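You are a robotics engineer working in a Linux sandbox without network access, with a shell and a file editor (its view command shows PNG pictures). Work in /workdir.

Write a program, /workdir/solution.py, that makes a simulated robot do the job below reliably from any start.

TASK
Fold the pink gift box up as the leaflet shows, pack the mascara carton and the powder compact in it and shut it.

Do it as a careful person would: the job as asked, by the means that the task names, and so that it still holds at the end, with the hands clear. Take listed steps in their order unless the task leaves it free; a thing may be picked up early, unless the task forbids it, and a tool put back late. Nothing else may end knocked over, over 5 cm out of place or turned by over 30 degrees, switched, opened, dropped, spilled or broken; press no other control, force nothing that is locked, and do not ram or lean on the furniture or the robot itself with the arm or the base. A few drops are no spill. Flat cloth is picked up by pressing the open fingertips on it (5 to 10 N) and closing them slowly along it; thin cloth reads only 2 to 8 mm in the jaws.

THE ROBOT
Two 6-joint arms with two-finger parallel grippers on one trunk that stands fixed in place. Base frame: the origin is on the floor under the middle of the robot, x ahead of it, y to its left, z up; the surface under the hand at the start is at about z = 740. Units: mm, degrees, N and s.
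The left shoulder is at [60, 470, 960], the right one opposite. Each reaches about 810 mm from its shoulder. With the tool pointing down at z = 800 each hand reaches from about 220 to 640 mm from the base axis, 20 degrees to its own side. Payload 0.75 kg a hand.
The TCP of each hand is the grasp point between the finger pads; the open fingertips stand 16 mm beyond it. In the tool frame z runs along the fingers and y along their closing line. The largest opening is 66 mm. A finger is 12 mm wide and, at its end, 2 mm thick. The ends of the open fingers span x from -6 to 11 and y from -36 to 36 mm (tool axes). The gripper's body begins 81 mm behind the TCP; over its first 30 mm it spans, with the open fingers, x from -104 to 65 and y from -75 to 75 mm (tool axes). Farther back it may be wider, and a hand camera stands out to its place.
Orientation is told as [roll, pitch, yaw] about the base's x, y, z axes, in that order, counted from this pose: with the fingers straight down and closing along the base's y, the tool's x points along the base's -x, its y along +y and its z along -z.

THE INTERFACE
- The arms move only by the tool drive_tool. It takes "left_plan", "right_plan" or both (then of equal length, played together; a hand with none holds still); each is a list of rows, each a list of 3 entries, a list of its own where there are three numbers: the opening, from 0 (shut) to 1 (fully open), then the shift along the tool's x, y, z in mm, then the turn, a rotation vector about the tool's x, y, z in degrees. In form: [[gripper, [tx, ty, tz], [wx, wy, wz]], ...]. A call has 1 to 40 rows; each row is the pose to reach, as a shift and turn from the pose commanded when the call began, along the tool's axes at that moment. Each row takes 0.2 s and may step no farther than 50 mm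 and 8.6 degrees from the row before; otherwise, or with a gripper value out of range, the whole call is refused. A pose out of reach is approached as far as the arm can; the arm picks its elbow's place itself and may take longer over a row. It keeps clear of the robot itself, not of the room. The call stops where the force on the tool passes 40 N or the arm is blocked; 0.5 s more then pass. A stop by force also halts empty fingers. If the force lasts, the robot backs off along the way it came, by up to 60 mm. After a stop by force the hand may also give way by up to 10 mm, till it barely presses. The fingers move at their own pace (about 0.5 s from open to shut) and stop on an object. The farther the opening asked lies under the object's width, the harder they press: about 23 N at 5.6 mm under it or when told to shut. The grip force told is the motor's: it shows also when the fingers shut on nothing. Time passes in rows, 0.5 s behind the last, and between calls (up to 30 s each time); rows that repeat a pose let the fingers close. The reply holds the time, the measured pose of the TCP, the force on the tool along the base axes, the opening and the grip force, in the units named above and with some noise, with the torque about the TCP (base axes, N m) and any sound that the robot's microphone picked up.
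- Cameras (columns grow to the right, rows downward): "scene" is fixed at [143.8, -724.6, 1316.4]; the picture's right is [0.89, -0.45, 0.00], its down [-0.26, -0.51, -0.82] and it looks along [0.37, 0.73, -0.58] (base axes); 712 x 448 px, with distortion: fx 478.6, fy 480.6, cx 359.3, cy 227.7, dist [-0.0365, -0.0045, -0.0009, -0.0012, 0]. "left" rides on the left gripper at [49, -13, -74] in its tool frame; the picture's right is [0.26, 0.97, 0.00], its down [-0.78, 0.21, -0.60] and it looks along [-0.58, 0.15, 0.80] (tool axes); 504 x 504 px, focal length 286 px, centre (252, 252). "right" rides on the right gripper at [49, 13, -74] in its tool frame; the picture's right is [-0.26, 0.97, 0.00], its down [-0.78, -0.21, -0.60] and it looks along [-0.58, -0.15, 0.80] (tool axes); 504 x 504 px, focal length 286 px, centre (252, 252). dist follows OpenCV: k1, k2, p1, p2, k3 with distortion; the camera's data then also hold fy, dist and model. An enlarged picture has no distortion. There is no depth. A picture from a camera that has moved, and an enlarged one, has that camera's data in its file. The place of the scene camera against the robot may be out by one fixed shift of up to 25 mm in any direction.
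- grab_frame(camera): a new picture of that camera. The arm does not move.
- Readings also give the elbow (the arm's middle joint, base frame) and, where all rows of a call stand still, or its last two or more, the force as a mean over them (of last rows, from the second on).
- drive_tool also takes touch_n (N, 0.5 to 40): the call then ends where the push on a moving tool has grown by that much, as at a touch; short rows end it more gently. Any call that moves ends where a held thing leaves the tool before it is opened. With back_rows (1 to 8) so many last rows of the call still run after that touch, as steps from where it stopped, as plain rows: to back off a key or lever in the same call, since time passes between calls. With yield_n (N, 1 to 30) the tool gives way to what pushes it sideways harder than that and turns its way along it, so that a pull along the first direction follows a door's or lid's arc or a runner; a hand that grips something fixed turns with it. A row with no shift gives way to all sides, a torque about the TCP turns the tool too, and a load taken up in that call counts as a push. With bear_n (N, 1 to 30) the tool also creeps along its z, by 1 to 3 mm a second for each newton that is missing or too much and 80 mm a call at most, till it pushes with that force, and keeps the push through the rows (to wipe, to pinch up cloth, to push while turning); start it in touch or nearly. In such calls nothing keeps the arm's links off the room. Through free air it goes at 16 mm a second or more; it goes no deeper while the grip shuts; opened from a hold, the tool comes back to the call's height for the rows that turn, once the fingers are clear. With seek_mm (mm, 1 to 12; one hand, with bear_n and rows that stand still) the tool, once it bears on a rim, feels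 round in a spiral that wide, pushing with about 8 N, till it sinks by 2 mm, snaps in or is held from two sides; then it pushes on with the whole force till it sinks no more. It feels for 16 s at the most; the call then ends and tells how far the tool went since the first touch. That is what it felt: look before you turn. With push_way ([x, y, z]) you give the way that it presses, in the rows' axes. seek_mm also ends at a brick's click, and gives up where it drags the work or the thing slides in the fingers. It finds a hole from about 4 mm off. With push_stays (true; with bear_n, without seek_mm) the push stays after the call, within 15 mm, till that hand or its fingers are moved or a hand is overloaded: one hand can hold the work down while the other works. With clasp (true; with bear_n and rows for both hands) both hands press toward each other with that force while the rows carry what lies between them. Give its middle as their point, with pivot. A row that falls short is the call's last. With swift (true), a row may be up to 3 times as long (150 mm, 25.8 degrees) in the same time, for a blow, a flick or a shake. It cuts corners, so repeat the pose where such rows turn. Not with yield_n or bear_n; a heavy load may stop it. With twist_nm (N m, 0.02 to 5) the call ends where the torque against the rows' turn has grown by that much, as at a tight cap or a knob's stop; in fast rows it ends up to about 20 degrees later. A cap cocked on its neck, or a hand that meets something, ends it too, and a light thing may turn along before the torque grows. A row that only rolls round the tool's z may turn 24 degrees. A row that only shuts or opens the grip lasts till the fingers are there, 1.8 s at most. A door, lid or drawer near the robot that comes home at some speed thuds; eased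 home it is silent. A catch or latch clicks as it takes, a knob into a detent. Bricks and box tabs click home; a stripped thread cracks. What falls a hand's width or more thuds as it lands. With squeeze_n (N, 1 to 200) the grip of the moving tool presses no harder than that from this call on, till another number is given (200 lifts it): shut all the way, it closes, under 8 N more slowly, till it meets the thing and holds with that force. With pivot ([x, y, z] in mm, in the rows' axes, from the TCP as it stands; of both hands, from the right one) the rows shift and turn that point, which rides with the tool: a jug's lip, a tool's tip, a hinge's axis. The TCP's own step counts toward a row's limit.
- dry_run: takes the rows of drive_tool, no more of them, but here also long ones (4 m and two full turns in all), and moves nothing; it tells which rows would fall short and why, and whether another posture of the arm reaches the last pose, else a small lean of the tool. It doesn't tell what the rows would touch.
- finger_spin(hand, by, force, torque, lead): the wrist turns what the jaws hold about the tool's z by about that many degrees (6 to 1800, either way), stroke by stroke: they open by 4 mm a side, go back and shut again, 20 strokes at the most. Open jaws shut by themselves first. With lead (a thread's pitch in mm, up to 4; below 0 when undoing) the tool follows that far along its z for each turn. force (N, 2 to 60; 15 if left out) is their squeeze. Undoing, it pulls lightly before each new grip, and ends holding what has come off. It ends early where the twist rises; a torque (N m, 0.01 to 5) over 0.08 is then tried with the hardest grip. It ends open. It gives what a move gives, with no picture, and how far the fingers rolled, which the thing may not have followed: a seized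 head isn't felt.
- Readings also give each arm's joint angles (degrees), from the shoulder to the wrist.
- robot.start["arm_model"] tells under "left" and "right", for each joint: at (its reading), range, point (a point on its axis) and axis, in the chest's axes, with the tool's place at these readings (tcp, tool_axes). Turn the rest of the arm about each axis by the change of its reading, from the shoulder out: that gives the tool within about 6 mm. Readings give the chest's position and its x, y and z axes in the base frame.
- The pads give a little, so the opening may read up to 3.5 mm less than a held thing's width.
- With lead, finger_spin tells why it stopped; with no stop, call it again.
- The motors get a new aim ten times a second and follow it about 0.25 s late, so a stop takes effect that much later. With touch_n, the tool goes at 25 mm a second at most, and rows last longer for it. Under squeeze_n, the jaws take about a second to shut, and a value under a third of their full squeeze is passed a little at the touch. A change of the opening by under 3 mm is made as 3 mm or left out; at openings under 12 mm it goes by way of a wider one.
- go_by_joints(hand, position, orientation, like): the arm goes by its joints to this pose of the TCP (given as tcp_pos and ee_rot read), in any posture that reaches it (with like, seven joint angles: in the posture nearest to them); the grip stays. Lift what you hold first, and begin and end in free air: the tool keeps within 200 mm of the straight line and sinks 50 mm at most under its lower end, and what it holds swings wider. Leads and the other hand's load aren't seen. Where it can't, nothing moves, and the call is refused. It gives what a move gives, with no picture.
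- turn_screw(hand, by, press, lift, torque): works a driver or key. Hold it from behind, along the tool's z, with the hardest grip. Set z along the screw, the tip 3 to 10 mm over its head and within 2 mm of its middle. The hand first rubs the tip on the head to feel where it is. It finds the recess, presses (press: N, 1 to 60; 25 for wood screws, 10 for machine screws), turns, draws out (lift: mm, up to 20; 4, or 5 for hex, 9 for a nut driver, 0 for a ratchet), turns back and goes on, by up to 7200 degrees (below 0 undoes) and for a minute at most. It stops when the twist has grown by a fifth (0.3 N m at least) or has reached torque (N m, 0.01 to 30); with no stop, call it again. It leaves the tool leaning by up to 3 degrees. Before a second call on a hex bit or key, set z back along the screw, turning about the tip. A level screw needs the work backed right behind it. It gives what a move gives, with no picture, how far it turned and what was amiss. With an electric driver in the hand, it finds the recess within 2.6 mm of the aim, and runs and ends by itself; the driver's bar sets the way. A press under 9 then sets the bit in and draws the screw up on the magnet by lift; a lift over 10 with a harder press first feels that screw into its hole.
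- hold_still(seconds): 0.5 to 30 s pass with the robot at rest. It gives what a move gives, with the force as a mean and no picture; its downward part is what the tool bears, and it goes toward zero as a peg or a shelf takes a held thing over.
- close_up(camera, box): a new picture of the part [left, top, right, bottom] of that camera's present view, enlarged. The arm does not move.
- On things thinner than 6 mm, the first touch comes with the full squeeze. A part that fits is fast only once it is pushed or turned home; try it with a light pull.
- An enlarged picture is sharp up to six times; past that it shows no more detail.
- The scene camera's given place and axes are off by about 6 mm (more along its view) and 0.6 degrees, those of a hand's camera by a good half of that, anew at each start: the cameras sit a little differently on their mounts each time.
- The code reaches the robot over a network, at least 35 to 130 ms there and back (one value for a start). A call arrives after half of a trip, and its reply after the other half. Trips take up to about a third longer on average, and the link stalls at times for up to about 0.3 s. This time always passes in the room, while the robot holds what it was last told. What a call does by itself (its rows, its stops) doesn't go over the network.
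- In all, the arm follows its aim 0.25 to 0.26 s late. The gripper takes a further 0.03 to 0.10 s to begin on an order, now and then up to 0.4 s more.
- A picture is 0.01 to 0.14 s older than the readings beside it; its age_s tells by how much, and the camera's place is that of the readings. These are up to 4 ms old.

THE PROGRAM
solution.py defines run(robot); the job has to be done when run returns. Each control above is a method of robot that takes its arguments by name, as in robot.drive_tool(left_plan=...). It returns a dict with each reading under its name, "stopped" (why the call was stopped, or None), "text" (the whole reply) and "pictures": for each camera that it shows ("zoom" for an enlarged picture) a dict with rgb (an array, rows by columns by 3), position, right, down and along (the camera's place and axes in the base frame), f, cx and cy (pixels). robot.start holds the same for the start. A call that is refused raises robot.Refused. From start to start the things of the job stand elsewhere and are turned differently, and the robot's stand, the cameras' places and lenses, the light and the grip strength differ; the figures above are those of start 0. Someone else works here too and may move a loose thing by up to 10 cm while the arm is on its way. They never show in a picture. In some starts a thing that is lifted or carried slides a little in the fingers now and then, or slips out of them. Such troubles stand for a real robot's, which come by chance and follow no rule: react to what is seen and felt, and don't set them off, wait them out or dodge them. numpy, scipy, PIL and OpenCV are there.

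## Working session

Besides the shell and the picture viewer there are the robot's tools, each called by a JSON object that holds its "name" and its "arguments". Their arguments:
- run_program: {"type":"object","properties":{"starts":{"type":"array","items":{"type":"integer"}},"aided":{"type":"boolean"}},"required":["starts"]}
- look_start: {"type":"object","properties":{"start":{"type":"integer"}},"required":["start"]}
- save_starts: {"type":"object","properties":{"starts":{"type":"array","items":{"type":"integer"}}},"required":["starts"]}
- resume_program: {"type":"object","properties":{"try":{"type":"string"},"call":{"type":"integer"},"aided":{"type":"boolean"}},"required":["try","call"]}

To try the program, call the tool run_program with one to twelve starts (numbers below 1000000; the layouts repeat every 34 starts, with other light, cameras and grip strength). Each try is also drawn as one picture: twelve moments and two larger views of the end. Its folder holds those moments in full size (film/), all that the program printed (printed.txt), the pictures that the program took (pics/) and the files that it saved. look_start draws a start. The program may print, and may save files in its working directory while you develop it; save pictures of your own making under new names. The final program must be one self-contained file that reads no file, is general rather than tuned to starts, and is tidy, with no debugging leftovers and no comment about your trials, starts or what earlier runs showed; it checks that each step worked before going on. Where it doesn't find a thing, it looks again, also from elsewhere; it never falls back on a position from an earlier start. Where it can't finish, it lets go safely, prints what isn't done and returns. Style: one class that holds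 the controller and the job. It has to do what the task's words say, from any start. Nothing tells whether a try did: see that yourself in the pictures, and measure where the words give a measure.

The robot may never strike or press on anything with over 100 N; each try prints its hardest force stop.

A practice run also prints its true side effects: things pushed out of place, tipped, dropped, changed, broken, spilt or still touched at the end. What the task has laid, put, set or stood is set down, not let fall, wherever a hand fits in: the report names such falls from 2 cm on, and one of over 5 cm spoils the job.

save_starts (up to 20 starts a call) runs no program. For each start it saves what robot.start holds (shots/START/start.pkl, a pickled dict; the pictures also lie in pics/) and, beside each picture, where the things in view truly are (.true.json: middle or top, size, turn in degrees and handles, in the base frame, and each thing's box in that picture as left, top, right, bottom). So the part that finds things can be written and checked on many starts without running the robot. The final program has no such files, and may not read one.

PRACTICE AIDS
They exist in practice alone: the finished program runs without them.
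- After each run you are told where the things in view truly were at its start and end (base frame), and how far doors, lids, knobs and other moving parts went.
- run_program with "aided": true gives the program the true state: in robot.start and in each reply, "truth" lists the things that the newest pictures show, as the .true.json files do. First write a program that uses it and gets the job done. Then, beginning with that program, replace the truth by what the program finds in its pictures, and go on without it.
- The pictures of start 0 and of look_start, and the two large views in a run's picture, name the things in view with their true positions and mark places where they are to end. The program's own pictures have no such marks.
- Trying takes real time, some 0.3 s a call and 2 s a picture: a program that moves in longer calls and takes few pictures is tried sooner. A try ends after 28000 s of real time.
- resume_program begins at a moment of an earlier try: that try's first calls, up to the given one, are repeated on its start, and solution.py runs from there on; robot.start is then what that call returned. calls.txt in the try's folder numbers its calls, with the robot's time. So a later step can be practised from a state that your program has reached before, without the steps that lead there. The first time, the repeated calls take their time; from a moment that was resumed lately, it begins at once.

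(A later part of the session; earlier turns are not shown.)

```bash
cd /workdir; cat src/50_job.py; cat src/39_move.py
```

```text
    # ---------------------------------------------------------------- the job

    def lay_out(self):
        for hand in HANDS:
            self.anchor(hand)
        self.map_table(self.survey())
        self.mark('mapped')
        goal = self.clear_place(SIDES_AT, 176)
        self.clear_the_way(goal)
        self.bring(goal)
        pictures = self.survey()
        for name in THINGS:
            self.find_thing(name, pictures)
        self.clear_the_way(goal)

    def fold_sides(self):
        self.bring(self.clear_place(SIDES_AT, 176))
        self.fold_up("far side", (-136.4, 50), IN_FRONT, 88, 157)
        self.bring(self.clear_place(SIDES_AT, 126))
        self.fold_up("near side", (136.4, 50), IN_FRONT, 88, 157)

    def fold_ears(self):
        self.bring(self.clear_place(FRONT_AT, 150))
        for side in ("far", "near"):
            self.fold_ear("right", f"{side} back ear", lambda: self.hold("left", *IN_FRONT), 75, 161)
        self.withdraw("left")
        for side in ("far", "near"):
            self.fold_ear("left", f"{side} front ear", lambda: self.hold("right", *BEHIND), 75, 154)

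    def fold_front(self):
        self.insist("the front wall isn't up", lambda: self.angles["front wall"] > 35, self.raise_front,
                    len(LIFT_PUSHES), FRONT)
        self.mark('wall')
        self.insist("the inner wall's tabs aren't in their slots", lambda: self.doubled, self.roll_front, 4, FRONT)
        self.mark('rolled')
        self.seat_tabs()

    def fold_lid_flaps(self):
        self.bring(self.clear_place(WINGS_AT, 158))
        for _ in range(2):
            for side, sign in (("far", -1), ("near", 1)):
                self.fold_up(f"{side} wing", (sign * 123.3, 209), ON_LID, 88, 160, (0, -25, 0))
            self.mark('wings')
            self.fold_up("flap", (0, 290), ON_LID, 52, 108, (0, 0, 25))
            self.withdraw("left")
            self.look("right", "far wing", "near wing", "flap")
            if min(self.angles["far wing"], self.angles["near wing"]) >= 88:
                break

    def pack_both(self):
        self.withdraw("right")
        self.work_gaps = distance_to(covered(self.box, rectangle(-110, 110, -95, 310)))
        for name in THINGS:
            self.pack(name)
        for name in THINGS:
            self.find_thing(name)
            self.pack(name)

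    def shut(self):
        self.station = self.clear_place(LID_AT, 110)
        panels = ("back wall", "lid", "flap")
        self.insist("the lid isn't raised", lambda: self.angles["back wall"] > 28, self.raise_lid, 3, panels)
        self.mark('raised')
        self.insist("the lid isn't shut", lambda: self.angles["back wall"] + self.angles["lid"] > 174,
                    self.close_lid, 4, panels)
        self.withdraw("left")

    STEPS = {lay_out: "finding the box and laying it out", fold_sides: "folding the side walls up",
             fold_ears: "folding the ears in", fold_front: "folding the front wall",
             fold_lid_flaps: "folding the lid's wings and flap", pack_both: "packing the box", shut: "shutting the box"}

    def work(self, step):
        """Does one step; where a move is halted, lets go and takes the step up again from what is done of it."""
        for _ in range(3):
            try:
                return step(self)
            except self.Halted as reason:
                print(f"{self.STEPS[step]}: {reason}")
                self.let_go()
        raise self.Stuck("its moves were halted again and again")

    def run(self):
        steps = list(self.STEPS)
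        for done, step in enumerate(steps):
            try:
                self.work(step)
                self.mark(step.__name__)
            except (self.Stuck, self.robot.Refused) as reason:
                with suppress(self.robot.Refused):
                    self.let_go()
                print(f"Stopped because {reason}. Not done: {'; '.join(self.STEPS[left] for left in steps[done:])}.")
                return
        print("The box is folded, packed and shut.")


def run(robot):
    GiftBoxJob(robot).run()

    # ---------------------------------------------------------------- laying the work out

    def clear_place(self, place, reach):
        """The place, or one nearer to the robot, that leaves so much room on the far side of the box."""
        zone, inland = border(rectangle(-reach, 0, -140, 240)), distance_to(~self.table) > 15
        for back in range(0, 60, 3):
            box = on_table(place[0] - back, place[1], 180)
            if not ((self.clearance < 4) & inland)[cells(carry(box, zone))].any():
                break
        return box

    def lies_at(self, goal, slack=1.0):
        change = inverse(goal) @ self.box
        return (np.abs([*change[:2, 3], heading(change)]) < slack * np.array([4.5, 8, 2.5])).all()

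    def route(self, goal):
        """Close poses from the blank's place to the goal; where something is in the way, it backs off first."""
        edge = np.concatenate([carry(folded(name, self.angles), border(PANELS[name].shape)) for name in PANELS])

        def between(first, last):
            distance = np.linalg.norm(carry(last, MIDDLE) - carry(first, MIDDLE))
            count = int(max(distance / 6, abs(heading(inverse(first) @ last)) / 1.5)) + 1
            return [blend(first, last, k / count, MIDDLE) for k in range(1, count + 1)]

        def room(poses):
            return min(self.clearance[cells(carry(box, edge))].min() for box in poses)
        wanted, options = min(12, room([self.box, goal]) - 2), []
        for back in sorted(((x, y) for x in range(0, -200, -10) for y in range(0, 90, 15)), key=np.linalg.norm):
            stops = [self.box, pose((*back, 0)) @ self.box, pose((*back, 0)) @ goal, goal]
            poses = [self.box] + [box for first, last in zip(stops, stops[1:]) for box in between(first, last)]
            options.append((room(poses[::2]), poses))
            if options[-1][0] >= wanted:
                break
        return max(options, key=lambda option: option[0])[1]

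    def can_press(self, hand, points):
        """Whether the hand, leaning toward its own side, can press on the blank at each of the points."""
        wrists = points + (0, SIDE[hand] * 105, 0)
        reach = np.linalg.norm((wrists - self.arms[hand].chain.points[0])[..., :2], axis=-1)
        room = (self.clearance[cells(points)] > 55) & ((self.clearance[cells(wrists)] > 25) | (hand == "left"))
        return room & (reach < 570) & (points[..., 0] > PLATFORM_EDGE + 115) & self.table[cells(points - 20 * X)]

    def plan_drag(self, goal):
        """Spots for the hands to press on, and the part of the way to the goal that they can take the blank."""
        spots = np.array([(u, v, 0) for u in (0, -55, 55) for v in (-155, -95, -40, 30, 95, 160, 215)]
                         + [(u, v, 0) for u in (-108, 108) for v in (-95, -30, 30, 95)], float)
        if self.angles["far side"] > AJAR:
            spots = spots[spots[:, 0] == 0]
        if self.angles["front wall"] + self.angles["wall top"] > AJAR:
            spots = spots[spots[:, 1] > -66]
        poses = [box for box in self.route(goal) if abs(heading(inverse(self.box) @ box)) < 46]
        tracks = np.array([carry(box, spots) for box in poses])
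        left, right = (self.can_press(hand, tracks) for hand in HANDS)
        apart = tracks[:, :, None, 1] - tracks[:, None, :, 1] > 125
        runs = np.cumprod(left[:, :, None] & right[:, None, :] & apart, axis=0).sum(0)
        oddness = (np.abs(np.linalg.norm(spots[:, None] - spots, axis=2) - 310)
                   + np.add.outer(*[np.abs(spots[:, 0]) + np.abs(spots[:, 1] - 53) / 4] * 2))
        first, second = np.unravel_index(np.argmax(runs - oddness / 200), runs.shape)
        if abs(heading(inverse(self.box) @ goal)) > 1.8 and runs[first, second] >= min(len(poses), 8):
            return {"left": spots[first], "right": spots[second]}, poses[:runs[first, second]]
        poses = self.route(pose(carry(goal, MIDDLE) - carry(self.box, MIDDLE)) @ self.box)
        tracks = np.array([carry(box, spots) for box in poses])
        runs = np.array([np.cumprod(self.can_press(hand, tracks), axis=0).sum(0) for hand in HANDS])
        hand, spot = np.unravel_index(np.argmax(runs - np.linalg.norm(spots - MIDDLE, axis=1) / 60), runs.shape)
        if runs[hand, spot] < 2:
            raise self.Stuck("the flat box can't be slid to where both hands reach it")
        return {HANDS[hand]: spots[spot]}, poses[:runs[hand, spot]]

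    def drag(self, goal):
        """Presses on the blank and slides it toward the goal; it takes both hands to turn it."""
        spots, poses = self.plan_drag(goal)
        tracks = {hand: np.array([carry(box, spot) for box in poses]) for hand, spot in spots.items()}
        steps = {hand: np.diff(track, axis=0) for hand, track in tracks.items()}
        longest = np.max([np.linalg.norm(step, axis=1, keepdims=True) for step in steps.values()], axis=0) + 0.01
        paths = {}
        for hand in HANDS:
            if hand not in spots:
                self.withdraw(hand)
        for hand, track in sorted(tracks.items(), reverse=True):
            self.press(hand, track[0, :2], (-90 * SIDE[hand], -26, 0), 0.0, 10, on_table(0, 0, 0))
            shares = steps[hand] / longest
            downs = np.maximum(5, 13 * np.linalg.norm(shares, axis=1))
            paths[hand] = [(pose(point - track[0]) @ self.arms[hand].aim, 0.0, down * (0.5 * share - Z))
                           for point, share, down in zip(track[1:], shares, downs)]
        starts = {hand: self.error(hand) for hand in paths}
        self.play(paths)
        self.settle(starts, (1, 1, 0))
        self.play({hand: [(self.arms[hand].aim, 0.0, 0 * Z)] + self.path(hand, [pose(10 * Z) @ self.arms[hand].aim], 4)
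                   for hand in paths})
        self.box = poses[-1]
        self.withdraw("left")
        self.look("right")

    def take_front(self):
        """Takes the tray by its double front wall."""
        self.go("left", self.put((0, -63.2, 26), (0, 0, 0)), 34.0, confirm=True)
        self.grip("left", 0.0, squeeze_n=200)
        if not 4 < self.width("left") < 13:
            raise self.Halted("the hand didn't get hold of the front wall")

    def slide(self, goal):
        """Slides the tray to the goal by its front wall."""
        self.withdraw("right")
        self.take_front()
        self.move("left", pose(Z) @ goal @ inverse(self.box) @ self.arms["left"].aim, step=8)
        self.box = goal
        self.grip("left", 34.0)
        self.withdraw("left")
        self.look("right")

    def bring(self, goal):
        self.station, move = goal, self.slide if self.doubled else self.drag
        self.insist("the box isn't in its place", lambda: self.lies_at(goal), lambda attempt: move(goal), 14)

    # ---------------------------------------------------------------- handling the two things

    def others(self, name):
        """How far each cell of the map is from the other thing."""
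        return distance_to(np.any([covered(place, THINGS[other].outline)
                                   for other, place in self.things.items() if other != name], axis=0))

    def grasps(self, name, frame, headings, leans):
        """The stances in reach that can take the thing where it lies in the frame, each with how cramped it is."""
        tray = distance_to(covered(self.box, PANELS["floor"].shape)) + 999 * (self.angles["front wall"] < AJAR)
        gaps, found = np.minimum(self.others(name), tray - 12 + 999 * self.in_box(frame)), []
        for stance in ((facing, lean, 0) for facing in headings for lean in leans):
            tool = self.put((0, 0, 3), stance, frame=frame)
            joints, body = self.reaches("left", tool), carry(tool, BODY)
            collides = body[:, 0].min() < PLATFORM_EDGE + 15 or (tray[cells(body)] < 10)[body[:, 2] < TABLE + 62].any()
            if collides or joints is None or self.reaches("left", pose(105 * Z) @ tool) is None:
                continue
            room = self.clearance[cells(body - 0.3 * np.outer(body[:, 2] - TABLE, X))].min()
            fingers = carry(tool, [TIP + (0, side * (THINGS[name].width / 2 + 10), 0) for side in (1, -1)])
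            found.append((max(0, 30 - room) + 4 * max(0, PLATFORM_EDGE + 60 - body[:, 0].min()) + 0.6 * abs(stance[1])
                          + 5 * max(0, 16 - gaps[cells(fingers)].min()) + 0.05 * abs(joints[5]), stance))
        return found

    def parking(self, name):
        """A free place for the thing beside the work, near to where it lies and well within reach."""
        thing, found = THINGS[name], []
        room = np.minimum.reduce([self.work_gaps, self.others(name) - 8, self.clearance]).astype(np.float32)
        reach = np.linalg.norm((MAP - self.arms["left"].chain.points[0])[..., :2], axis=-1)
        allowed = (distance_to(~self.table) > 6) & (MAP[..., 0] > PLATFORM_EDGE + 100)
        distance = np.linalg.norm(MAP - self.things[name][:3, 3], axis=-1)
        costs = distance / 8 + np.maximum(reach - 550, 0) + 1e4 * ~allowed
        around = MAP[:31, :31] - MAP[15, 15]
        for yaw in [0] if thing.round else range(0, 180, 15):
            margin = cv2.erode(room, inside(thing.outline, around @ turn(Z, yaw)).astype(np.uint8))
            cost = costs + 2 * np.maximum(18 - margin, 0) + 1e3 * np.maximum(10 - margin, 0)
            found.append((cost.min(), *MAP.reshape(-1, 3)[cost.argmin(), :2], yaw))
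        return on_table(*min(found)[1:])

    def draw_in(self, name):
        """Slides a thing that no grasp reaches to a better place, with the fingertips on its top."""
        top = pose((THING_HEIGHT - BOARD) * Z) @ self.things[name]
        shift = (self.parking(name) - self.things[name])[:3, 3]
        shift *= min(1, 70 / (np.linalg.norm(shift) + 1))
        firsts, lasts = (self.grasps(name, frame, range(0, 360, 20), (-34, -17, 17, 34, 42))
                         for frame in (top, pose(shift) @ top))
        stances = [(cost + more, first) for cost, first in firsts for more, last in lasts if first == last]
        if not stances:
            raise self.Stuck(f"the {name} is out of reach")
        start = self.put((0, 0, 4), min(stances)[1], frame=top)
        self.go("left", pose(10 * Z) @ start, 0.0)
        self.move("left", start, step=3, push=-6 * Z)
        if self.error("left")[2] > -7:
            self.move("left", pose(shift) @ start, step=5, push=-6 * Z)
        self.leave("left")

    def transfer(self, name, goal, headings, attempt):
        """Takes a thing with the left hand and sets it down on the goal, or else brings it nearer."""
        thing, frame = THINGS[name], self.things[name]
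        places = self.grasps(name, goal, headings, LEANS)
        choices = sorted((cost + more, first, last) for cost, first in self.grasps(name, frame, thing.headings, LEANS)
                         for more, last in places if first[1] == last[1])
        if choices:
            _, first, last = choices[attempt // 2 % len(choices)]
            if self.pick(name, first):
                self.deliver(name, self.grasp_pose(goal, last))
        else:
            self.draw_in(name)
        self.find_thing(name)

    def grasp_pose(self, frame, stance):
        return self.put((0, 0, 3.5 + 0.1 * abs(stance[1]) + BOARD * self.in_box(frame)), stance, frame=frame)

    def pick(self, name, stance):
        """Grips a thing gently, if a last look from close above shows it in its place."""
        thing, hand, frame = THINGS[name], "left", self.things[name]
        self.go(hand, self.put((0, 0, 75), stance, frame=frame) @ pose(15 * X), OPEN, 90)
        seen, score = self.spot_thing(name, self.shoot(hand), 70)
        change = inverse(frame) @ seen
        twist = 0 if thing.round else wrapped(2 * heading(change)) / 2
        print("near", name, round(score, 2), change[:2, 3], twist, stance)
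        if score < 0.3 or np.linalg.norm(change[:2, 3]) > 15 or abs(twist) > 15:
            return False
        frame = self.things[name] = slid(frame, (*change[:2, 3], twist))
        target = self.grasp_pose(frame, stance)
        self.move(hand, pose(52 * Z) @ target, target, step=10,
                  opening=min(OPEN, thing.width + (10 if self.in_box(frame) else 24)))
        if np.linalg.norm(self.error(hand)) > 7:
            raise self.Halted(f"the hand didn't get down to the {name}")
        self.grip(hand, 0.0, squeeze_n=8)
        self.grip(hand, 0.0)
        if self.width(hand) < 12:
            raise self.Halted("the fingers shut on nothing")
        self.arms[hand].load = carry(inverse(target) @ frame, prism(thing.outline, THING_HEIGHT))
        return True

    def deliver(self, name, target):
        """Sets the held thing down at the target; if that fails, back where it was."""
        source = self.arms["left"].aim
        try:
            self.set_down(target)
            self.things[name] = target @ inverse(source) @ self.things[name]
            self.things[name][2, 3] = TABLE
        except self.Halted as reason:
            print(f"the {name} wasn't set down: {reason}")
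            self.grip("left", 0.0)
            if self.width("left") > 12:
                self.set_down(source)
        self.arms["left"].load = ()
        self.grip("left", OPEN, squeeze_n=200)

    def set_down(self, target):
        self.go("left", pose(9 * Z) @ target, 0.0, 68 if self.angles["front wall"] > AJAR else 32, self.in_box(target))
        self.move("left", pose(-0.5 * Z) @ target, step=2)
        self.arms["left"].load = ()
        self.grip("left", min(OPEN, self.width("left") + 10))
        self.move("left", pose(75 * Z) @ target, step=12)

    def clear_the_way(self, goal):
        """Sets a thing aside if it lies where the box will be slid or folded."""
        front = self.clear_place(FRONT_AT, 150)
        needed = covered(front, rectangle(-92, 92, -200, 300)) | covered(front, rectangle(-18, 18, -222, 0))
        for box in self.route(goal)[::3] + [goal, self.clear_place(SIDES_AT, 126)]:
            needed |= covered(box, OUTLINE)
        self.work_gaps = distance_to(needed)
        for name, thing in THINGS.items():
            def aside(attempt):
                self.find_thing(name)
                self.transfer(name, self.parking(name), thing.headings, attempt)
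            self.insist(f"the {name} is in the way",
                        lambda: self.work_gaps[covered(self.things[name], thing.outline)].min() > 3, aside, 6)

    def pack(self, name):
        thing = THINGS[name]

        def packed():
            corners = carry(inverse(self.box) @ self.things[name], border(thing.outline))
            return (np.abs(corners[:, :2] - (0, 2)) < (76, 62)).all()

        def once(attempt):
            self.look("left")
            self.find_thing(name)
            self.transfer(name, self.box @ pose((*thing.spot, 0)), (thing.heading, thing.heading + 180), attempt)
        self.insist(f"the {name} isn't packed", packed, once, 8)
```

```bash
cd /workdir; cat src/00_head.py src/05_box.py src/06_panels.py src/38_poses.py src/35_survey.py
```

```text
"""Folds the pink gift box as its leaflet shows, packs the mascara carton and the compact, and shuts it.

Units are mm, degrees and N. Poses are 4 x 4 matrices. The box frame has its origin on the table under
the middle of the box's floor, x toward the right side wall, y toward the lid and z up.
"""
import re
from collections import namedtuple
from contextlib import suppress
from copy import copy
from functools import lru_cache
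from types import SimpleNamespace

import cv2
import numpy as np
from scipy.optimize import least_squares
from scipy.spatial.transform import Rotation

X, Y, Z = np.eye(3)
DOWN = np.diag([-1.0, 1.0, -1.0])
HANDS = ("left", "right")
CAMERAS = ("scene", *HANDS)
SIDE = {"left": 1, "right": -1}
TABLE = 740.0
PLATFORM_EDGE = 170.0
CELL = 4.0
MAP = np.stack(np.meshgrid(np.arange(0, 860, CELL), np.arange(-720, 520, CELL), TABLE, indexing="ij"), -1)[:, :, 0]

# The arm: its six driven joints among the seven that are read, and its gripper.
JOINTS = [0, 1, 3, 4, 5, 6]
OPEN = 66.0
TIP = np.array([3.3, 0.0, 16.0])
FINGER_EDGES = np.array([[(13.8, 44.1, -10.0), (8.5, 33.5, 16.0)],
                         [(8.5, 33.0, 16.0), (-1.8, 33.0, 16.0)],
                         [(-1.8, 33.0, 16.0), (-11.4, 35.3, -15.9)]])
BODY = np.array([(-104, -24, -85), (-104, 24, -85), (-30, -75, -68), (-30, 75, -68), (30, -75, -68), (30, 75, -68),
                 (65, -33, -62), (65, 33, -62)])
STIFFNESS = np.array([3.0, 4.2, 4.6, 1.2, 3.0, 0.3])  # N m per degree

# The blank, lying flat: the right half of its outline, and the slot in that half of the floor.
BOARD = 3.0
HALF_OUTLINE = [(0, -181.4), (27.7, -181.4), (29.3, -184.4), (60.5, -184.4), (62, -181.4), (75.7, -181.4),
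                (78.9, -122), (82.9, -122), (82.9, -72), (81.5, -66.5), (81.5, -63.3), (84.6, -63.3),
                (84.6, -122.9), (124.6, -122.9), (134.5, -103), (134.5, -63.3), (136.4, -63.3), (136.4, 63.3),
                (134.5, 63.3), (134.5, 103), (124.6, 122.9), (84.6, 122.9), (84.6, 63.6), (81.4, 63.6),
                (81.4, 121.7), (77.3, 121.7), (77.3, 127.5), (85, 129.1), (95, 135.2), (105, 146.2),
                (114.7, 161.6), (123.3, 178), (123.3, 218.6), (77.1, 236.5), (77.1, 243.5), (71.8, 243.5),
                (60, 290), (0, 290)]
OUTLINE = np.array(HALF_OUTLINE + [(-x, y) for x, y in HALF_OUTLINE[-2:0:-1]])
SLOT = np.array([(26.2, -62), (26.2, -57.5), (62.8, -57.5), (62.8, -62)])


# Its panels: the panel each hangs on, a point on the crease, the way from there to the free edge, the outline, the
# corners along the cut edge that shows when it stands, and the angles that it can rest at.
Panel = namedtuple("Panel", "parent crease outward shape rim span", defaults=((), (0, 90)))
SIDE_SHAPE = [(81.5, -63.3), (136.4, -63.3), (136.4, 63.3), (81.5, 63.3)]
EAR_SHAPE = [(84.6, 63.3), (134.5, 63.3), (134.5, 103), (124.6, 122.9), (84.6, 122.9)]
WING_SHAPE = [(76.8, 127.5), (85, 129.1), (95, 135.2), (105, 146.2), (123.3, 178), (123.3, 218.6), (76.8, 236.5)]


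def mirrored(*corners):
    return np.array([*corners, *[(-x, y) for x, y in reversed(corners)]])


PANELS = {
    "floor": Panel(None, (0, 0), Y, mirrored((81.5, -66.6), (81.5, 66.6))),
    "front wall": Panel("floor", (0, -66.6), -Y, mirrored((82.9, -121.6), (82.9, -66.6))),
    "wall top": Panel("front wall", (0, -121.6), -Y, mirrored((78.6, -128.4), (78.9, -121.6))),
    "inner wall": Panel("wall top", (0, -128.4), -Y, mirrored((75.7, -181.4), (78.6, -128.4)), (3, 0), (0, 110)),
    "back wall": Panel("floor", (0, 66.6), Y, mirrored((81.4, 66.6), (81.4, 121.5))),
    "lid": Panel("back wall", (0, 121.5), Y, mirrored((76.8, 121.5), (76.8, 244.5)), (), (0, 95)),
    "flap": Panel("lid", (0, 244.5), Y, mirrored((71.8, 244.5), (60, 290)), (1, 2), (0, 100)),
}
for name, sign in (("near", 1), ("far", -1)):
    PANELS[f"{name} side"] = Panel("floor", (sign * 81.5, 0), sign * X, np.multiply(SIDE_SHAPE, (sign, 1)),
                                   (1, 2), (0, 104))
    for end, way in (("front", -1), ("back", 1)):
        PANELS[f"{name} {end} ear"] = Panel(f"{name} side", (0, way * 63.3), way * Y,
                                            np.multiply(EAR_SHAPE, (sign, way)), (1, 2, 3), (-50, 110))
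    PANELS[f"{name} wing"] = Panel("lid", (sign * 76.8, 0), sign * X, np.multiply(WING_SHAPE, (sign, 1)),
                                   (2, 3, 4, 5, 6), (0, 112))
FRONT = ("front wall", "wall top", "inner wall")
MIDDLE = np.array([0.0, 53.0, 0.0])

# The two things to pack: their outlines, their widths in the grip, and their places in the box.
THING_HEIGHT = 18.0
CIRCLE = np.array([(np.cos(angle), np.sin(angle)) for angle in np.radians(np.arange(0, 360, 15))])
CORE = 19 * CIRCLE  # the dark middle within the compact's gold rim
THINGS = {
    "mascara carton": SimpleNamespace(outline=np.array([(-52.5, -18), (52.5, -18), (52.5, 18), (-52.5, 18)]),
                                      round=False, width=36.0, headings=(0, 180), spot=(0, 31), heading=0),
    "powder compact": SimpleNamespace(outline=28 * CIRCLE, round=True, width=56.0,
                                      headings=range(0, 360, 30), spot=(0, -18), heading=90),
}
LEANS = (0, -12, 12, -22, 22)

# A crease keeps this share of the angle that it was held at. A finger gets under a panel from the angle AJAR on.
SET, AJAR = 0.59, 18.0
# Bending a side wall far over leaves its ears splayed outward.
SPLAY = -38.0
LIFT_PUSHES = (9.5, 10.5, 9, 12, 10, 13, 8, 14, 10, 12)

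# How a hand holds the box's floor down from the front or from behind: the spot, the stance, the opening, the force.
IN_FRONT, BEHIND = ((0, -50), (90, -32, 0), 10.0, 25), ((0, 46), (-90, -38, 0), 0.0, 24)
ON_LID = ((0, 143), (90, -26, 0), 58.0, 25)

# Where the box has to lie, with its lid to the robot's right, so that both arms reach each stage of the work.
SIDES_AT, FRONT_AT, WINGS_AT, LID_AT = (397, -80), (388, -40), (388, 88), (385, -5)


    # ---------------------------------------------------------------- poses at the box

    def put(self, point, stance, finger=0.0, frame=None):
        """The tool pose with the fingertips on a point of the box frame.

        The stance is the heading of the hand's camera side, the lean toward that side, and the lean to the left
        of it. `finger` picks a place to the left of the middle between the fingertips."""
        frame = self.box if frame is None else frame
        local = frame[:3, :3] @ turn(Z, stance[0]) @ turn(Y, stance[1]) @ turn(X, -stance[2])
        rotation = np.column_stack([local[:, 0], -local[:, 1], -local[:, 2]])
        return placed(carry(frame, point) - finger * local[:, 1], rotation)

    def against(self, name, angles, spot, stance, opening, finger=0.0, gap=0.0, length=80.0):
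        """The tool pose that touches a panel's outer face near a spot, when the panels have these angles.

        Only so much of the fingers' length counts, and only the chosen finger if there is one."""
        fold = folded(name, {**self.angles, **angles})
        target = self.put(carry(fold, (*spot, 0)), stance, finger)
        points = finger_points(opening)
        points = points[(points[:, 2] > TIP[2] - length) & (points[:, 1] * finger <= 0)]
        points, shape = carry(inverse(self.box @ fold) @ target, points), PANELS[name].shape
        over = ((points[:, :2] > shape.min(0)) & (points[:, :2] < shape.max(0))).all(1)
        return pose(-(points[over, 2].max() + gap) * (self.box @ fold)[:3, 2]) @ target

    def way(self, *direction):
        return self.box[:3, :3] @ direction

    def go(self, hand, target, opening, clearance=75.0, confirm=False):
        """Rises clear of the box, goes over the target and comes down to it."""
        arm = self.arms[hand]
        arm.watching = arm.holding = False
        for other in HANDS:
            if self.arms[other].watching:
                self.withdraw(other)

        def rise(place):
            return max(0.0, clearance - self.height(hand, place, max(opening, arm.opening))) * Z
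        if rise(arm.aim).any():
            self.move(hand, pose(rise(arm.aim)) @ arm.aim, step=15)
        for _ in range(2):
            if arm.adrift:
                self.anchor(hand)
            self.play({hand: self.swing(hand, pose(rise(target)) @ target, opening)})
            if np.linalg.norm(self.error(hand)) < 6:
                break
            self.note("adrift", self.error(hand))
            arm.adrift = True
        if confirm:
            self.confirm(hand)
        if rise(target).any():
            self.move(hand, target, step=15)

    def withdraw(self, hand):
        self.go(hand, self.rest(hand), OPEN, 110)

    def press(self, hand, spot, stance, opening, force, frame=None):
        """Presses a spot of the blank down on the table, unless the hand does so already."""
        arm = self.arms[hand]
        target = self.put((*spot, BOARD + 5 * abs(np.sin(np.radians(stance[1])))), stance, frame=frame)
        if not arm.push.any() or np.linalg.norm((arm.aim - target)[:3, 3]) > 10:
            self.go(hand, pose(8 * Z) @ target, opening, confirm=True)
            pushes = [(target, opening, -share * force * Z) for share in (0.5, 1)]
            self.play({hand: self.path(hand, [target], 3) + pushes})
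            arm.holding = True
        elif arm.push[2] > 1 - force:
            self.play({hand: [(arm.aim, opening, -force * Z)] * 2})

    def hold(self, hand, *how):
        """Holds the box down for the other hand's work, once it lies about where that work needs it."""
        if not self.lies_at(self.station, 2.5):
            self.bring(self.station)
        self.press(hand, *how)

    def leave(self, hand):
        self.move(hand, pose(10 * Z) @ self.arms[hand].aim, step=4)

    def insist(self, what, done, action, tries=4, panels=()):
        """Repeats an action till it is seen to have worked; the panels are those that it moves."""
        for attempt in range(tries):
            if done():
                return
            try:
                action(attempt)
            except self.Halted as reason:
                print(f"{what}: {reason}")
                self.let_go()
                self.look("right", *panels)
        if not done():
            raise self.Stuck(what)

    def let_go(self):
        """Opens the hands, draws them out along their fingers and takes them back; one that holds the box down last."""
        lid_up = self.angles["back wall"] > AJAR
        for hand in sorted(HANDS, key=lambda hand: self.arms[hand].holding):
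            arm = self.arms[hand]
            with suppress(self.Halted):
                self.grip(hand, max(arm.opening, min(OPEN, self.width(hand) + 12) * (not arm.holding)), squeeze_n=200)
            arm.load = ()
            for _ in range(8 if lid_up else 3):
                if arm.aim[2, 3] < TABLE + (210 if lid_up else 110):
                    with suppress(self.Halted):
                        self.move(hand, arm.aim @ pose(-20 * Z), step=8)
            with suppress(self.Halted):
                self.withdraw(hand)

    # ---------------------------------------------------------------- getting to know the table

    def viewpoint(self, hand, target, yaw=0, lean=(25, 0), distance=330):
        """A pose in reach whose camera sees the target above the fingertips; the tool leans toward its shoulder."""
        mount = self.arms[hand].mount
        sight = unit(mount[:3, :3] @ (0, -0.35, 1))
        for extra in range(0, 45, 5):
            rotation = turn(X, -SIDE[hand] * (lean[0] + extra)) @ turn(Y, lean[1] - extra / 2) @ turn(Z, yaw) @ DOWN
            view = placed(target, rotation, mount[:3, 3] + distance * sight)
            if self.reaches(hand, view) is not None:
                return view
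        return None

    def rest(self, hand):
        return placed((300, SIDE[hand] * 280, 1000), DOWN)

    def tour(self, hand):
        """Pictures of the blank from several sides."""
        pictures, side = [], SIDE[hand]
        middle = np.clip(carry(self.box, (0, 30, 0)), (380, -230, TABLE), (480, 50, TABLE))
        for place, yaw, lean, distance in (((0, 60), 0, (10, 0), 330), ((0, 50), -70, (15, 10), 270),
                                           ((20, 0), -30, (35, -15), 250), ((-30, 20), 20, (0, 15), 250),
                                           ((0, 0), 75, (25, 0), 270)):
            view = self.viewpoint(hand, middle + (place[0], side * place[1], 0), side * yaw, lean, distance)
            if view is not None:
                self.play({hand: self.swing(hand, view)})
                pictures.append(self.shoot(hand))
        self.play({hand: self.swing(hand, self.rest(hand))})
        return pictures + [self.shoot(hand)]

    def find_blank(self, pictures):
        evidence = sum(from_above(picture, self.card_against_table(picture)) for picture in pictures)
        self.box, _ = best_match(np.clip(evidence, -1, 1), lambda points: inside(OUTLINE, points), range(0, 360, 4))

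    def calibrate(self, pictures):
        """Fits both arms to their views of the flat blank; tells whether all views agree."""
        for hand in HANDS:
            own = [picture for picture in pictures if picture["camera"] == hand]
            self.fit_mount(hand, own)
            pink, warm = np.concatenate([tints(picture) for picture in own], axis=1)
            self.warmth[hand] = float(np.median(warm[pink > 0.25])) if (pink > 0.25).any() else self.warmth[hand]
        for _ in range(2):
            matches = [(picture["camera"], self.match_blank(self.posed(picture), self.box)) for picture in pictures]
            views = [(hand, edges) for hand, edges in matches if edges]
            if min(sum(seen_by == hand for seen_by, _ in views) for hand in HANDS) < 3:
                return False
            misfit = self.fit_arms(views)
        print("calibrated", len(views), misfit)
        for hand, arm in self.arms.items():
            arm.aim = self.tool_at(hand, arm.joints)
        return misfit < 3

    def survey(self):
        """Finds the flat blank and fits the arms to it; returns the pictures taken of it."""
        for hand in HANDS:
            self.withdraw(hand)
        pictures = [self.shoot(camera) for camera in CAMERAS]
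        for _ in range(3):
            self.find_blank(pictures)
            pictures = self.tour("left") + self.tour("right")
            if self.calibrate(pictures):
                return [self.posed(picture) for picture in pictures]
            pictures.append(self.shoot("scene"))
        raise self.Stuck("the flat box wasn't found")

    def map_table(self, pictures):
        """Maps the table's top, and what stands on it or beside it apart from the box and the two things."""
        seen = sum(from_above(picture, self.unhidden(picture)) for picture in pictures)
        wood = sum(from_above(picture, self.card_against_table(picture) < -0.5) for picture in pictures)
        blank = distance_to(covered(self.box, OUTLINE)) < 7
        free = cv2.morphologyEx(((wood > 0.5 + 0.15 * seen) | blank).astype(np.uint8), cv2.MORPH_OPEN, np.ones((3, 3)))
        labels = cv2.connectedComponents(free, connectivity=4)[1]
        free = labels == labels[cells(self.box[:3, 3])]
        near, left = np.percentile(MAP[free & ~blank], (0.3, 99.7), axis=0)[(0, 1), (0, 1)]
        self.table = (MAP[..., 0] > near) & (MAP[..., 1] < left)
        for name in THINGS:
            self.find_thing(name, pictures)
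            free |= distance_to(covered(self.things[name], THINGS[name].outline)) < 30
        rim = (MAP[..., 0] < near + 12) | (np.abs(MAP[..., 1] - left - 15) < 30)
        taken = (~free & ~rim & (seen > 0.9)).astype(np.uint8)
        self.obstacles = cv2.morphologyEx(taken, cv2.MORPH_OPEN, np.ones((4, 4))) > 0
        self.clearance = distance_to(self.obstacles) - distance_to(~self.obstacles)

    # ---------------------------------------------------------------- following the box and the things

    def box_evidence(self, picture):
        """Two images: 1 for card and -1 for what can't be the box; and how much each pixel looks like a cut edge."""
        smooth = cv2.GaussianBlur(picture["rgb"].astype(np.float32), (0, 0), 1.2) + 8
        faces, visible = self.card_against_table(picture), self.unhidden(picture)
        bright = smooth.mean(2) / np.percentile(smooth.mean(2)[faces > 0.5] if (faces > 0.5).any() else smooth, 75)
        dips = cv2.morphologyEx(np.log(smooth[..., 0] / smooth[..., 1]), cv2.MORPH_BLACKHAT,
                                cv2.getStructuringElement(cv2.MORPH_ELLIPSE, (11, 11)))
        rims = ramp(dips, 0.02, 0.16) * ramp(bright, 0.35, 0.55) * visible
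        pale = ramp(bright, 0.8, 1.0) * np.clip(1 - np.abs(faces), 0, 1) * ramp(tints(picture)[0], -0.2, -0.1) * visible
        faces = faces * ramp(bright, 0.2, 0.3) - 0.5 * pale
        faces, rims = np.maximum(faces, 2 * rims - 1).astype(np.float32), rims.astype(np.float32)
        return faces, cv2.GaussianBlur(rims, (0, 0), 1.2)

    def see(self, pictures, panels=()):
        """Fits the box's place, and the angles of the named panels, to the pictures.

        Returns the share of the card in view that the fit leaves unexplained."""
        views = [(picture, *self.box_evidence(picture)) for picture in pictures]
        start = np.r_[0, 0, 0, [self.angles[name] for name in panels]]
        spans = np.array([(-200, 200), (-200, 200), (-90, 90), *[PANELS[name].span for name in panels]])

        def state(x):
            return slid(self.box, x, MIDDLE), {**self.angles, **dict(zip(panels, np.clip(x, *spans.T)[3:]))}

        def score(x):
            box, angles = state(x)
            solids, costs = box_solids(box, angles), np.r_[15, 15, 20, [0.3] * len(panels)]
            return sum(overlap(picture, faces, solids) + 5 * rim_match(picture, rims, box, angles)
                       for picture, faces, rims in views) - costs @ np.abs(x - start)
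        x, steps = start.copy(), np.r_[1, 1, 0.4, [2] * len(panels)]
        for scales in ((4, 2, 1), (2, 1, 0.5)):
            for k in range(3, len(x)):
                x = max((x, *(np.r_[x[:k], angle, x[k + 1:]] for angle in np.arange(*spans[k], 3))), key=score)
            x = climb(score, x, steps, scales)
        self.box, self.angles = state(x)
        wrong = whole = 1.0
        for picture, faces, _ in views:
            mask = silhouette(picture, box_solids(self.box, self.angles))
            around = cv2.dilate(mask, np.ones((61, 61))) > mask
            wrong += np.maximum(-faces, 0)[mask > 0].sum() + np.maximum(faces, 0)[around].sum()
            whole += np.abs(faces)[mask > 0].sum()
        return wrong / whole

    def watch(self, hand, target, *view):
        """Takes the hand up to where its camera sees the target, and takes a picture."""
        place = self.viewpoint(hand, target, *view)
        self.go(hand, self.rest(hand) if place is None else place, OPEN)
        self.arms[hand].watching = True
        return self.shoot(hand)

    def look(self, hand, *panels):
        """Looks at the box and the named panels; if that doesn't explain the picture, at all panels and all around."""
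        lid_up = self.angles["back wall"] > AJAR
        hand = "left" if lid_up else hand
        along = 0 if lid_up else np.mean([PANELS[name].shape[:, 1].mean() for name in panels or ("floor",)])
        known = dict(self.angles)
        for _ in range(3):
            target = carry(self.box, (0, 0.7 * along - SIDE[hand] * 20, 0))
            picture = self.watch(hand, target, 80 * SIDE[hand], (25, 0), 360 if lid_up else 320)
            if self.see([picture], panels) < 0.07 or self.see([picture], list(PANELS)[1:]) < 0.1:
                return
            self.angles = dict(known)
            self.search_box()
        raise self.Stuck("the box can't be made out")

    def search_box(self):
        """Finds the box roughly, after it has been moved."""
        for hand in HANDS:
            self.withdraw(hand)
        middle = np.clip(carry(self.box, MIDDLE), (350, -250, TABLE), (480, 100, TABLE))
        pictures = [self.shoot("scene")] + [self.watch(hand, middle, 0, (15, 0), 400) for hand in HANDS]
        evidence = sum(from_above(picture, self.card_against_table(picture)) for picture in pictures)
        hulls = [cv2.convexHull(solid[:, :2].astype(np.float32))[:, 0] for solid in box_solids(np.eye(4), self.angles)]
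        self.box, _ = best_match(np.clip(evidence, -1, 1),
                                 lambda points: np.any([inside(hull, points) for hull in hulls], axis=0),
                                 heading(self.box) + np.arange(-60, 61, 5))
        self.see(pictures[1:])

    def confirm(self, hand):
        """Makes sure, from close above, that the box is still where it was seen."""
        box = self.box
        unexplained, change = self.see([self.shoot(hand)]), inverse(box) @ self.box
        self.box = box
        if unexplained > 0.15 or np.linalg.norm(change[:2, 3]) > 14 or abs(heading(change)) > 6:
            raise self.Halted("the box isn't where it was")

    def spot_thing(self, name, picture, overhang=-2):
        """The thing's frame as one picture shows it, and how well it matches.

        It doesn't match at all if it overhangs the picture's border by more than so many pixels."""
        thing, evidence = THINGS[name], self.thing_against_ground(picture, name)
        tinted = np.maximum(evidence, 0)
        region = distance_to(self.table & (MAP[..., 1] > -150)) < np.where(MAP[..., 0] < 540, 110, 25)
        frame, _ = best_match(from_above(picture, tinted, THING_HEIGHT) * region,
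                              lambda points: inside(thing.outline, points) - 2.0 * thing.round * inside(CORE, points),
                              [0] if thing.round else range(0, 180, 10))
        floor = pose(BOARD * Z * self.in_box(frame))
        solid = carry(floor, prism(thing.outline, THING_HEIGHT)[thing.round * len(thing.outline):])
        core = carry(floor, prism(CORE, THING_HEIGHT)[len(CORE):])

        def match(place, image, against=2):
            return (overlap(picture, image, [carry(place, solid)])
                    - against * thing.round * overlap(picture, image, [carry(place, core)]))
        steps = (1, 1, 0 if thing.round else 1.5)
        frame = slid(frame, climb(lambda x: match(slid(frame, x), evidence), np.zeros(3), steps))
        pixels = project(picture, picture["pose"], carry(frame, solid))
        cut_off = (pixels < -overhang).any() or (pixels > np.add(picture["rgb"].shape[1::-1], overhang)).any()
        return frame, 0.0 if cut_off else match(frame, tinted) / (match(frame, np.ones_like(tinted), 1) + 1)

    def in_box(self, frame):
        return bool((np.abs(carry(inverse(self.box), frame[:3, 3])[:2]) < (75, 60)).all())

    def find_thing(self, name, pictures=()):
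        """Looks for the thing in the pictures; then where it was, where the scene camera sees it, and all around."""
        def views():
            yield from sorted(pictures, key=lambda picture: picture["camera"] != "left")
            places = [self.things[name][:2, 3]] if name in self.things else []
            for place in (*places, None, self.box[:2, 3], (320, 200), (520, 200), (520, 0), (320, 0), (450, -150)):
                place = self.spot_thing(name, self.shoot("scene"))[0][:2, 3] if place is None else place
                yield self.watch("left", np.array([max(place[0], 300), place[1], TABLE]), 0, (10, 0), 280)
        for picture in views():
            frame, score = self.spot_thing(name, picture)
            if score > 0.5:
                self.things[name] = frame
                return
        raise self.Stuck(f"the {name} wasn't found")
```

```bash
cd /workdir; cat dev/harness.py; ls runs | tail -30; cat runs/064_start105/printed.txt | head -80
```

```text
"""Practice only: joins src/*.py, and adds checkpoints and logging."""
import glob,pickle,os,sys,json,time,traceback
from copy import deepcopy
def source(): return ''.join(open(f).read() for f in sorted(glob.glob('/workdir/src/*.py')))
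exec(compile(source(),'job','exec'),globals()); del run
np.set_printoptions(precision=1,suppress=True,linewidth=200)
T0=time.time()
def log(*a,**k): print(*a,**k,file=open('log.txt','a'))
SH=lambda k:''.join(w[0] for w in k.split()) if ' ' in k else k
def rename(k): return k[14:].replace('lid ','').replace('right','near').replace('left','far')
class Counted:
    def __init__(s,robot,n=0): s._r=robot; s.n=n; s.start=robot.start; s.Refused=robot.Refused; s.truth={}; s.note(robot.start)
    def note(s,r):
        for t in r.get('truth') or []: s.truth[t['name']]=dict(t,n=s.n)
    def __getattr__(s,a):
        def f(**kw):
            s.n+=1; r=getattr(s._r,a)(**kw); s.note(r)
            open('text.txt','a').write(f"#{s.n} {a} {r.get('text')}\n")
            if r.get('stopped'): log('STOP',s.n,r['stopped'])
            if r.get('heard'): log('SOUND',s.n,r['heard'])
            return r
        return f
_print=print
def print(*a,**k):
    (_print if 'file' in k else log if os.path.basename(os.getcwd())!='dev' else _print)(*a,**k)
class Dev(GiftBoxJob):
    true_angles=False; doubled=False; off=np.eye(4)
    def mark(s,name):
        print('== mark',name,'call',s.robot.n,'t',s.reply['t'],'real %.0f'%(time.time()-T0))
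        d={k:v for k,v in s.__dict__.items() if k!='robot'}; d['_n']=s.robot.n; d['_truth']=s.robot.truth
        pickle.dump(d,open(f'mark_{name}.pkl','wb'))
    @classmethod
    def resume(cls,robot,path):
        d=pickle.load(open(path,'rb')); s=cls.__new__(cls); s.robot=Counted(robot,d.pop('_n')); s.robot.truth=d.pop('_truth'); s.__dict__.update(d); return s
    @classmethod
    def rejoin(cls,robot,path,n):
        s=cls.resume(robot,path); s.robot.n=n; s.reply=robot.start; s.robot.note(robot.start)
        for h in HANDS: s.adopt(h); s.arms[h].opening=s.width(h); s.arms[h].watching=False
        for c in CAMERAS: s.robot.grab_frame(camera=c)
        s.box=s.off@s.true_box(); s.angles.update(s.now(n)); return s
    def true_box(s):
        t=s.robot.truth['pink gift box']; return on_table(*t['centre'][:2],t['yaw'])
    def calibrate(s,pictures):
        ok=super().calibrate(pictures); s.dump('cal',pictures=pictures)
        if s.robot.truth:
            s.off=pose(s.box[:3,3]-s.true_box()[:3,3]); print('off',s.off[:2,3],'%.1f'%heading(inverse(s.true_box())@s.box),[s.arms[h].offsets for h in HANDS])
        return ok
    def dump(s,kind,**d):
        pickle.dump(dict(d,truth=deepcopy(s.robot.truth),off=s.off,warmth=s.warmth,mounts={h:s.arms[h].mount for h in HANDS},n=s.robot.n),open(f'{kind}_{s.robot.n:04d}.pkl','wb'))
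    def now(s,since):
        return {rename(k):t['now'] for k,t in s.robot.truth.items() if 'now' in t and t['n']>=since and k.startswith('pink')}
    def truth(s,cam='scene'):
        if not s.robot.truth: return ''
        if cam: s.robot.grab_frame(camera=cam)
        b=s.robot.truth['pink gift box']; old=s.__dict__.setdefault('_old',{}); new={k:v for k,v in s.now(s.robot.n-2).items() if abs(v-old.get(k,0))>0.9}; old.update(new)
        d=inverse(s.box)@s.off@s.true_box()
        return ' '.join('%s=%.0f'%(SH(k),v) for k,v in sorted(new.items()))+' box %.0f,%.0f,%.0f d=%.0f,%.0f,%.1f %s'%(*b['centre'][:2],b['yaw']%360,*d[:2,3],heading(d),'tilt %s'%b['tilt'] if b.get('tilt') else '')
    def see(s,pictures,panels=(),**k):
        n=s.robot.n-len(pictures)+1; prior=(s.box.copy(),dict(s.angles)); q=super().see(pictures,panels,**k)
        if sys._getframe(1).f_code.co_name=='confirm':
            d=inverse(prior[0])@s.box; s.dump('conf',pictures=pictures,prior=prior,panels=())
            if q>0.05 or np.linalg.norm(d[:2,3])>6 or abs(heading(d))>2.5: print(s.robot.n,'confirm %.2f'%q,d[:2,3],'%.1f'%heading(d))
            return q
        txt=s.truth(); s.dump('see',pictures=pictures,panels=panels,prior=prior,since=n,est=(s.box.copy(),dict(s.angles)))
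        print(s.robot.n,'see',pictures[0]['camera'][0],' '.join('%s~%.0f'%(SH(k),s.angles[k]) for k in panels),'q%.2f'%q if q>0.03 else '','|',txt)
        if s.robot.truth and s.true_angles:
            s.angles.update(s.now(n)); d=inverse(s.box)@s.off@s.true_box()
            if np.linalg.norm(d[:2,3])>4.5 or abs(heading(d))>2: s.box=s.off@s.true_box(); print('  (true box taken)')
        return q
    def spot_thing(s,name,p,*a):
        f,sc=super().spot_thing(name,p,*a); t=s.robot.truth.get(name); s.dump('thing',pictures=[p],name=name,box=s.box,table=s.table)
        if t: print(s.robot.n,name[:7],p['camera'][0],'score %.2f'%sc,f[:2,3].round(),'d',(f-s.off)[:2,3]-t['centre'][:2],'%.0f'%(wrapped(2*(heading(f)-t['yaw']-90))/2),'z',t['centre'][2],'tilt',t.get('tilt'))
        return f,sc
    def note(s,*a): print('   ',*[np.round(x,1) if not isinstance(x,str) else x for x in a])
    def say(s,hand,txt='',part=TIP,end='\n'):
        f=lambda v:','.join('%.0f'%x for x in v)
        print(s.robot.n,hand[0],txt,'tip',f(carry(inverse(s.box)@s.tool(hand),part)),'err',f(s.box[:3,:3].T@s.error(hand,part)),'F',f(s.box[:3,:3].T@s.reply[hand+'_contact_force']),'w %.0f'%s.reply[hand+'_width'],end=end)
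    def report(s,hand,txt):
        s.say(hand,txt,end=' | '); print(s.truth())
    def plan_drag(s,goal):
        sp,ps=super().plan_drag(goal); f=lambda b:'%.0f,%.0f,%.0f'%(*b[:2,3],heading(b)%360)
        print('drag',{h[0]:tuple(int(x) for x in v[:2]) for h,v in sp.items()},f(s.box),'>',f(ps[-1])); return sp,ps
    def steps(s,first=0,last=99):
        try:
            for k,st in enumerate(s.STEPS):
                if first<=k<=last: s.work(st); s.mark(st.__name__)
            _print('DONE',s.reply['t'],{SH(k):round(v) for k,v in s.now(0).items()})
        except Exception as e: print(traceback.format_exc()[-900:]); _print('FAILED',repr(e))
def at_mark(robot,*runs):
    for f in sorted(g for r in runs for g in glob.glob(f'/workdir/runs/{r}/mark_*.pkl')):
        r=pickle.load(open(f,'rb'))['reply']
        if abs(r['t']-robot.start['t'])<2 and np.abs(np.subtract(r['left_tcp_pos'],robot.start['left_tcp_pos'])).max()<1:
            print('resumed',f); return Dev.resume(robot,f)
053_start26
054_start13
055_start26
056_start26
057_start13
058_start75
058_start76
058_start80
058_start81
058_start83
058_start88
058_start89
058_start90
058_start91
058_start94
059_start94
060_start94
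061_start94
062_start94
063_start13
064_start102
064_start103
064_start104
064_start105
064_start106
064_start108
064_start111
064_start112
064_start113
064_start116
the lid isn't shut: the wings don't go in
the lid isn't shut: the wings don't go in
the lid isn't shut: the wings don't go in
Stopped because the lid isn't shut. Not done: shutting the box.
```

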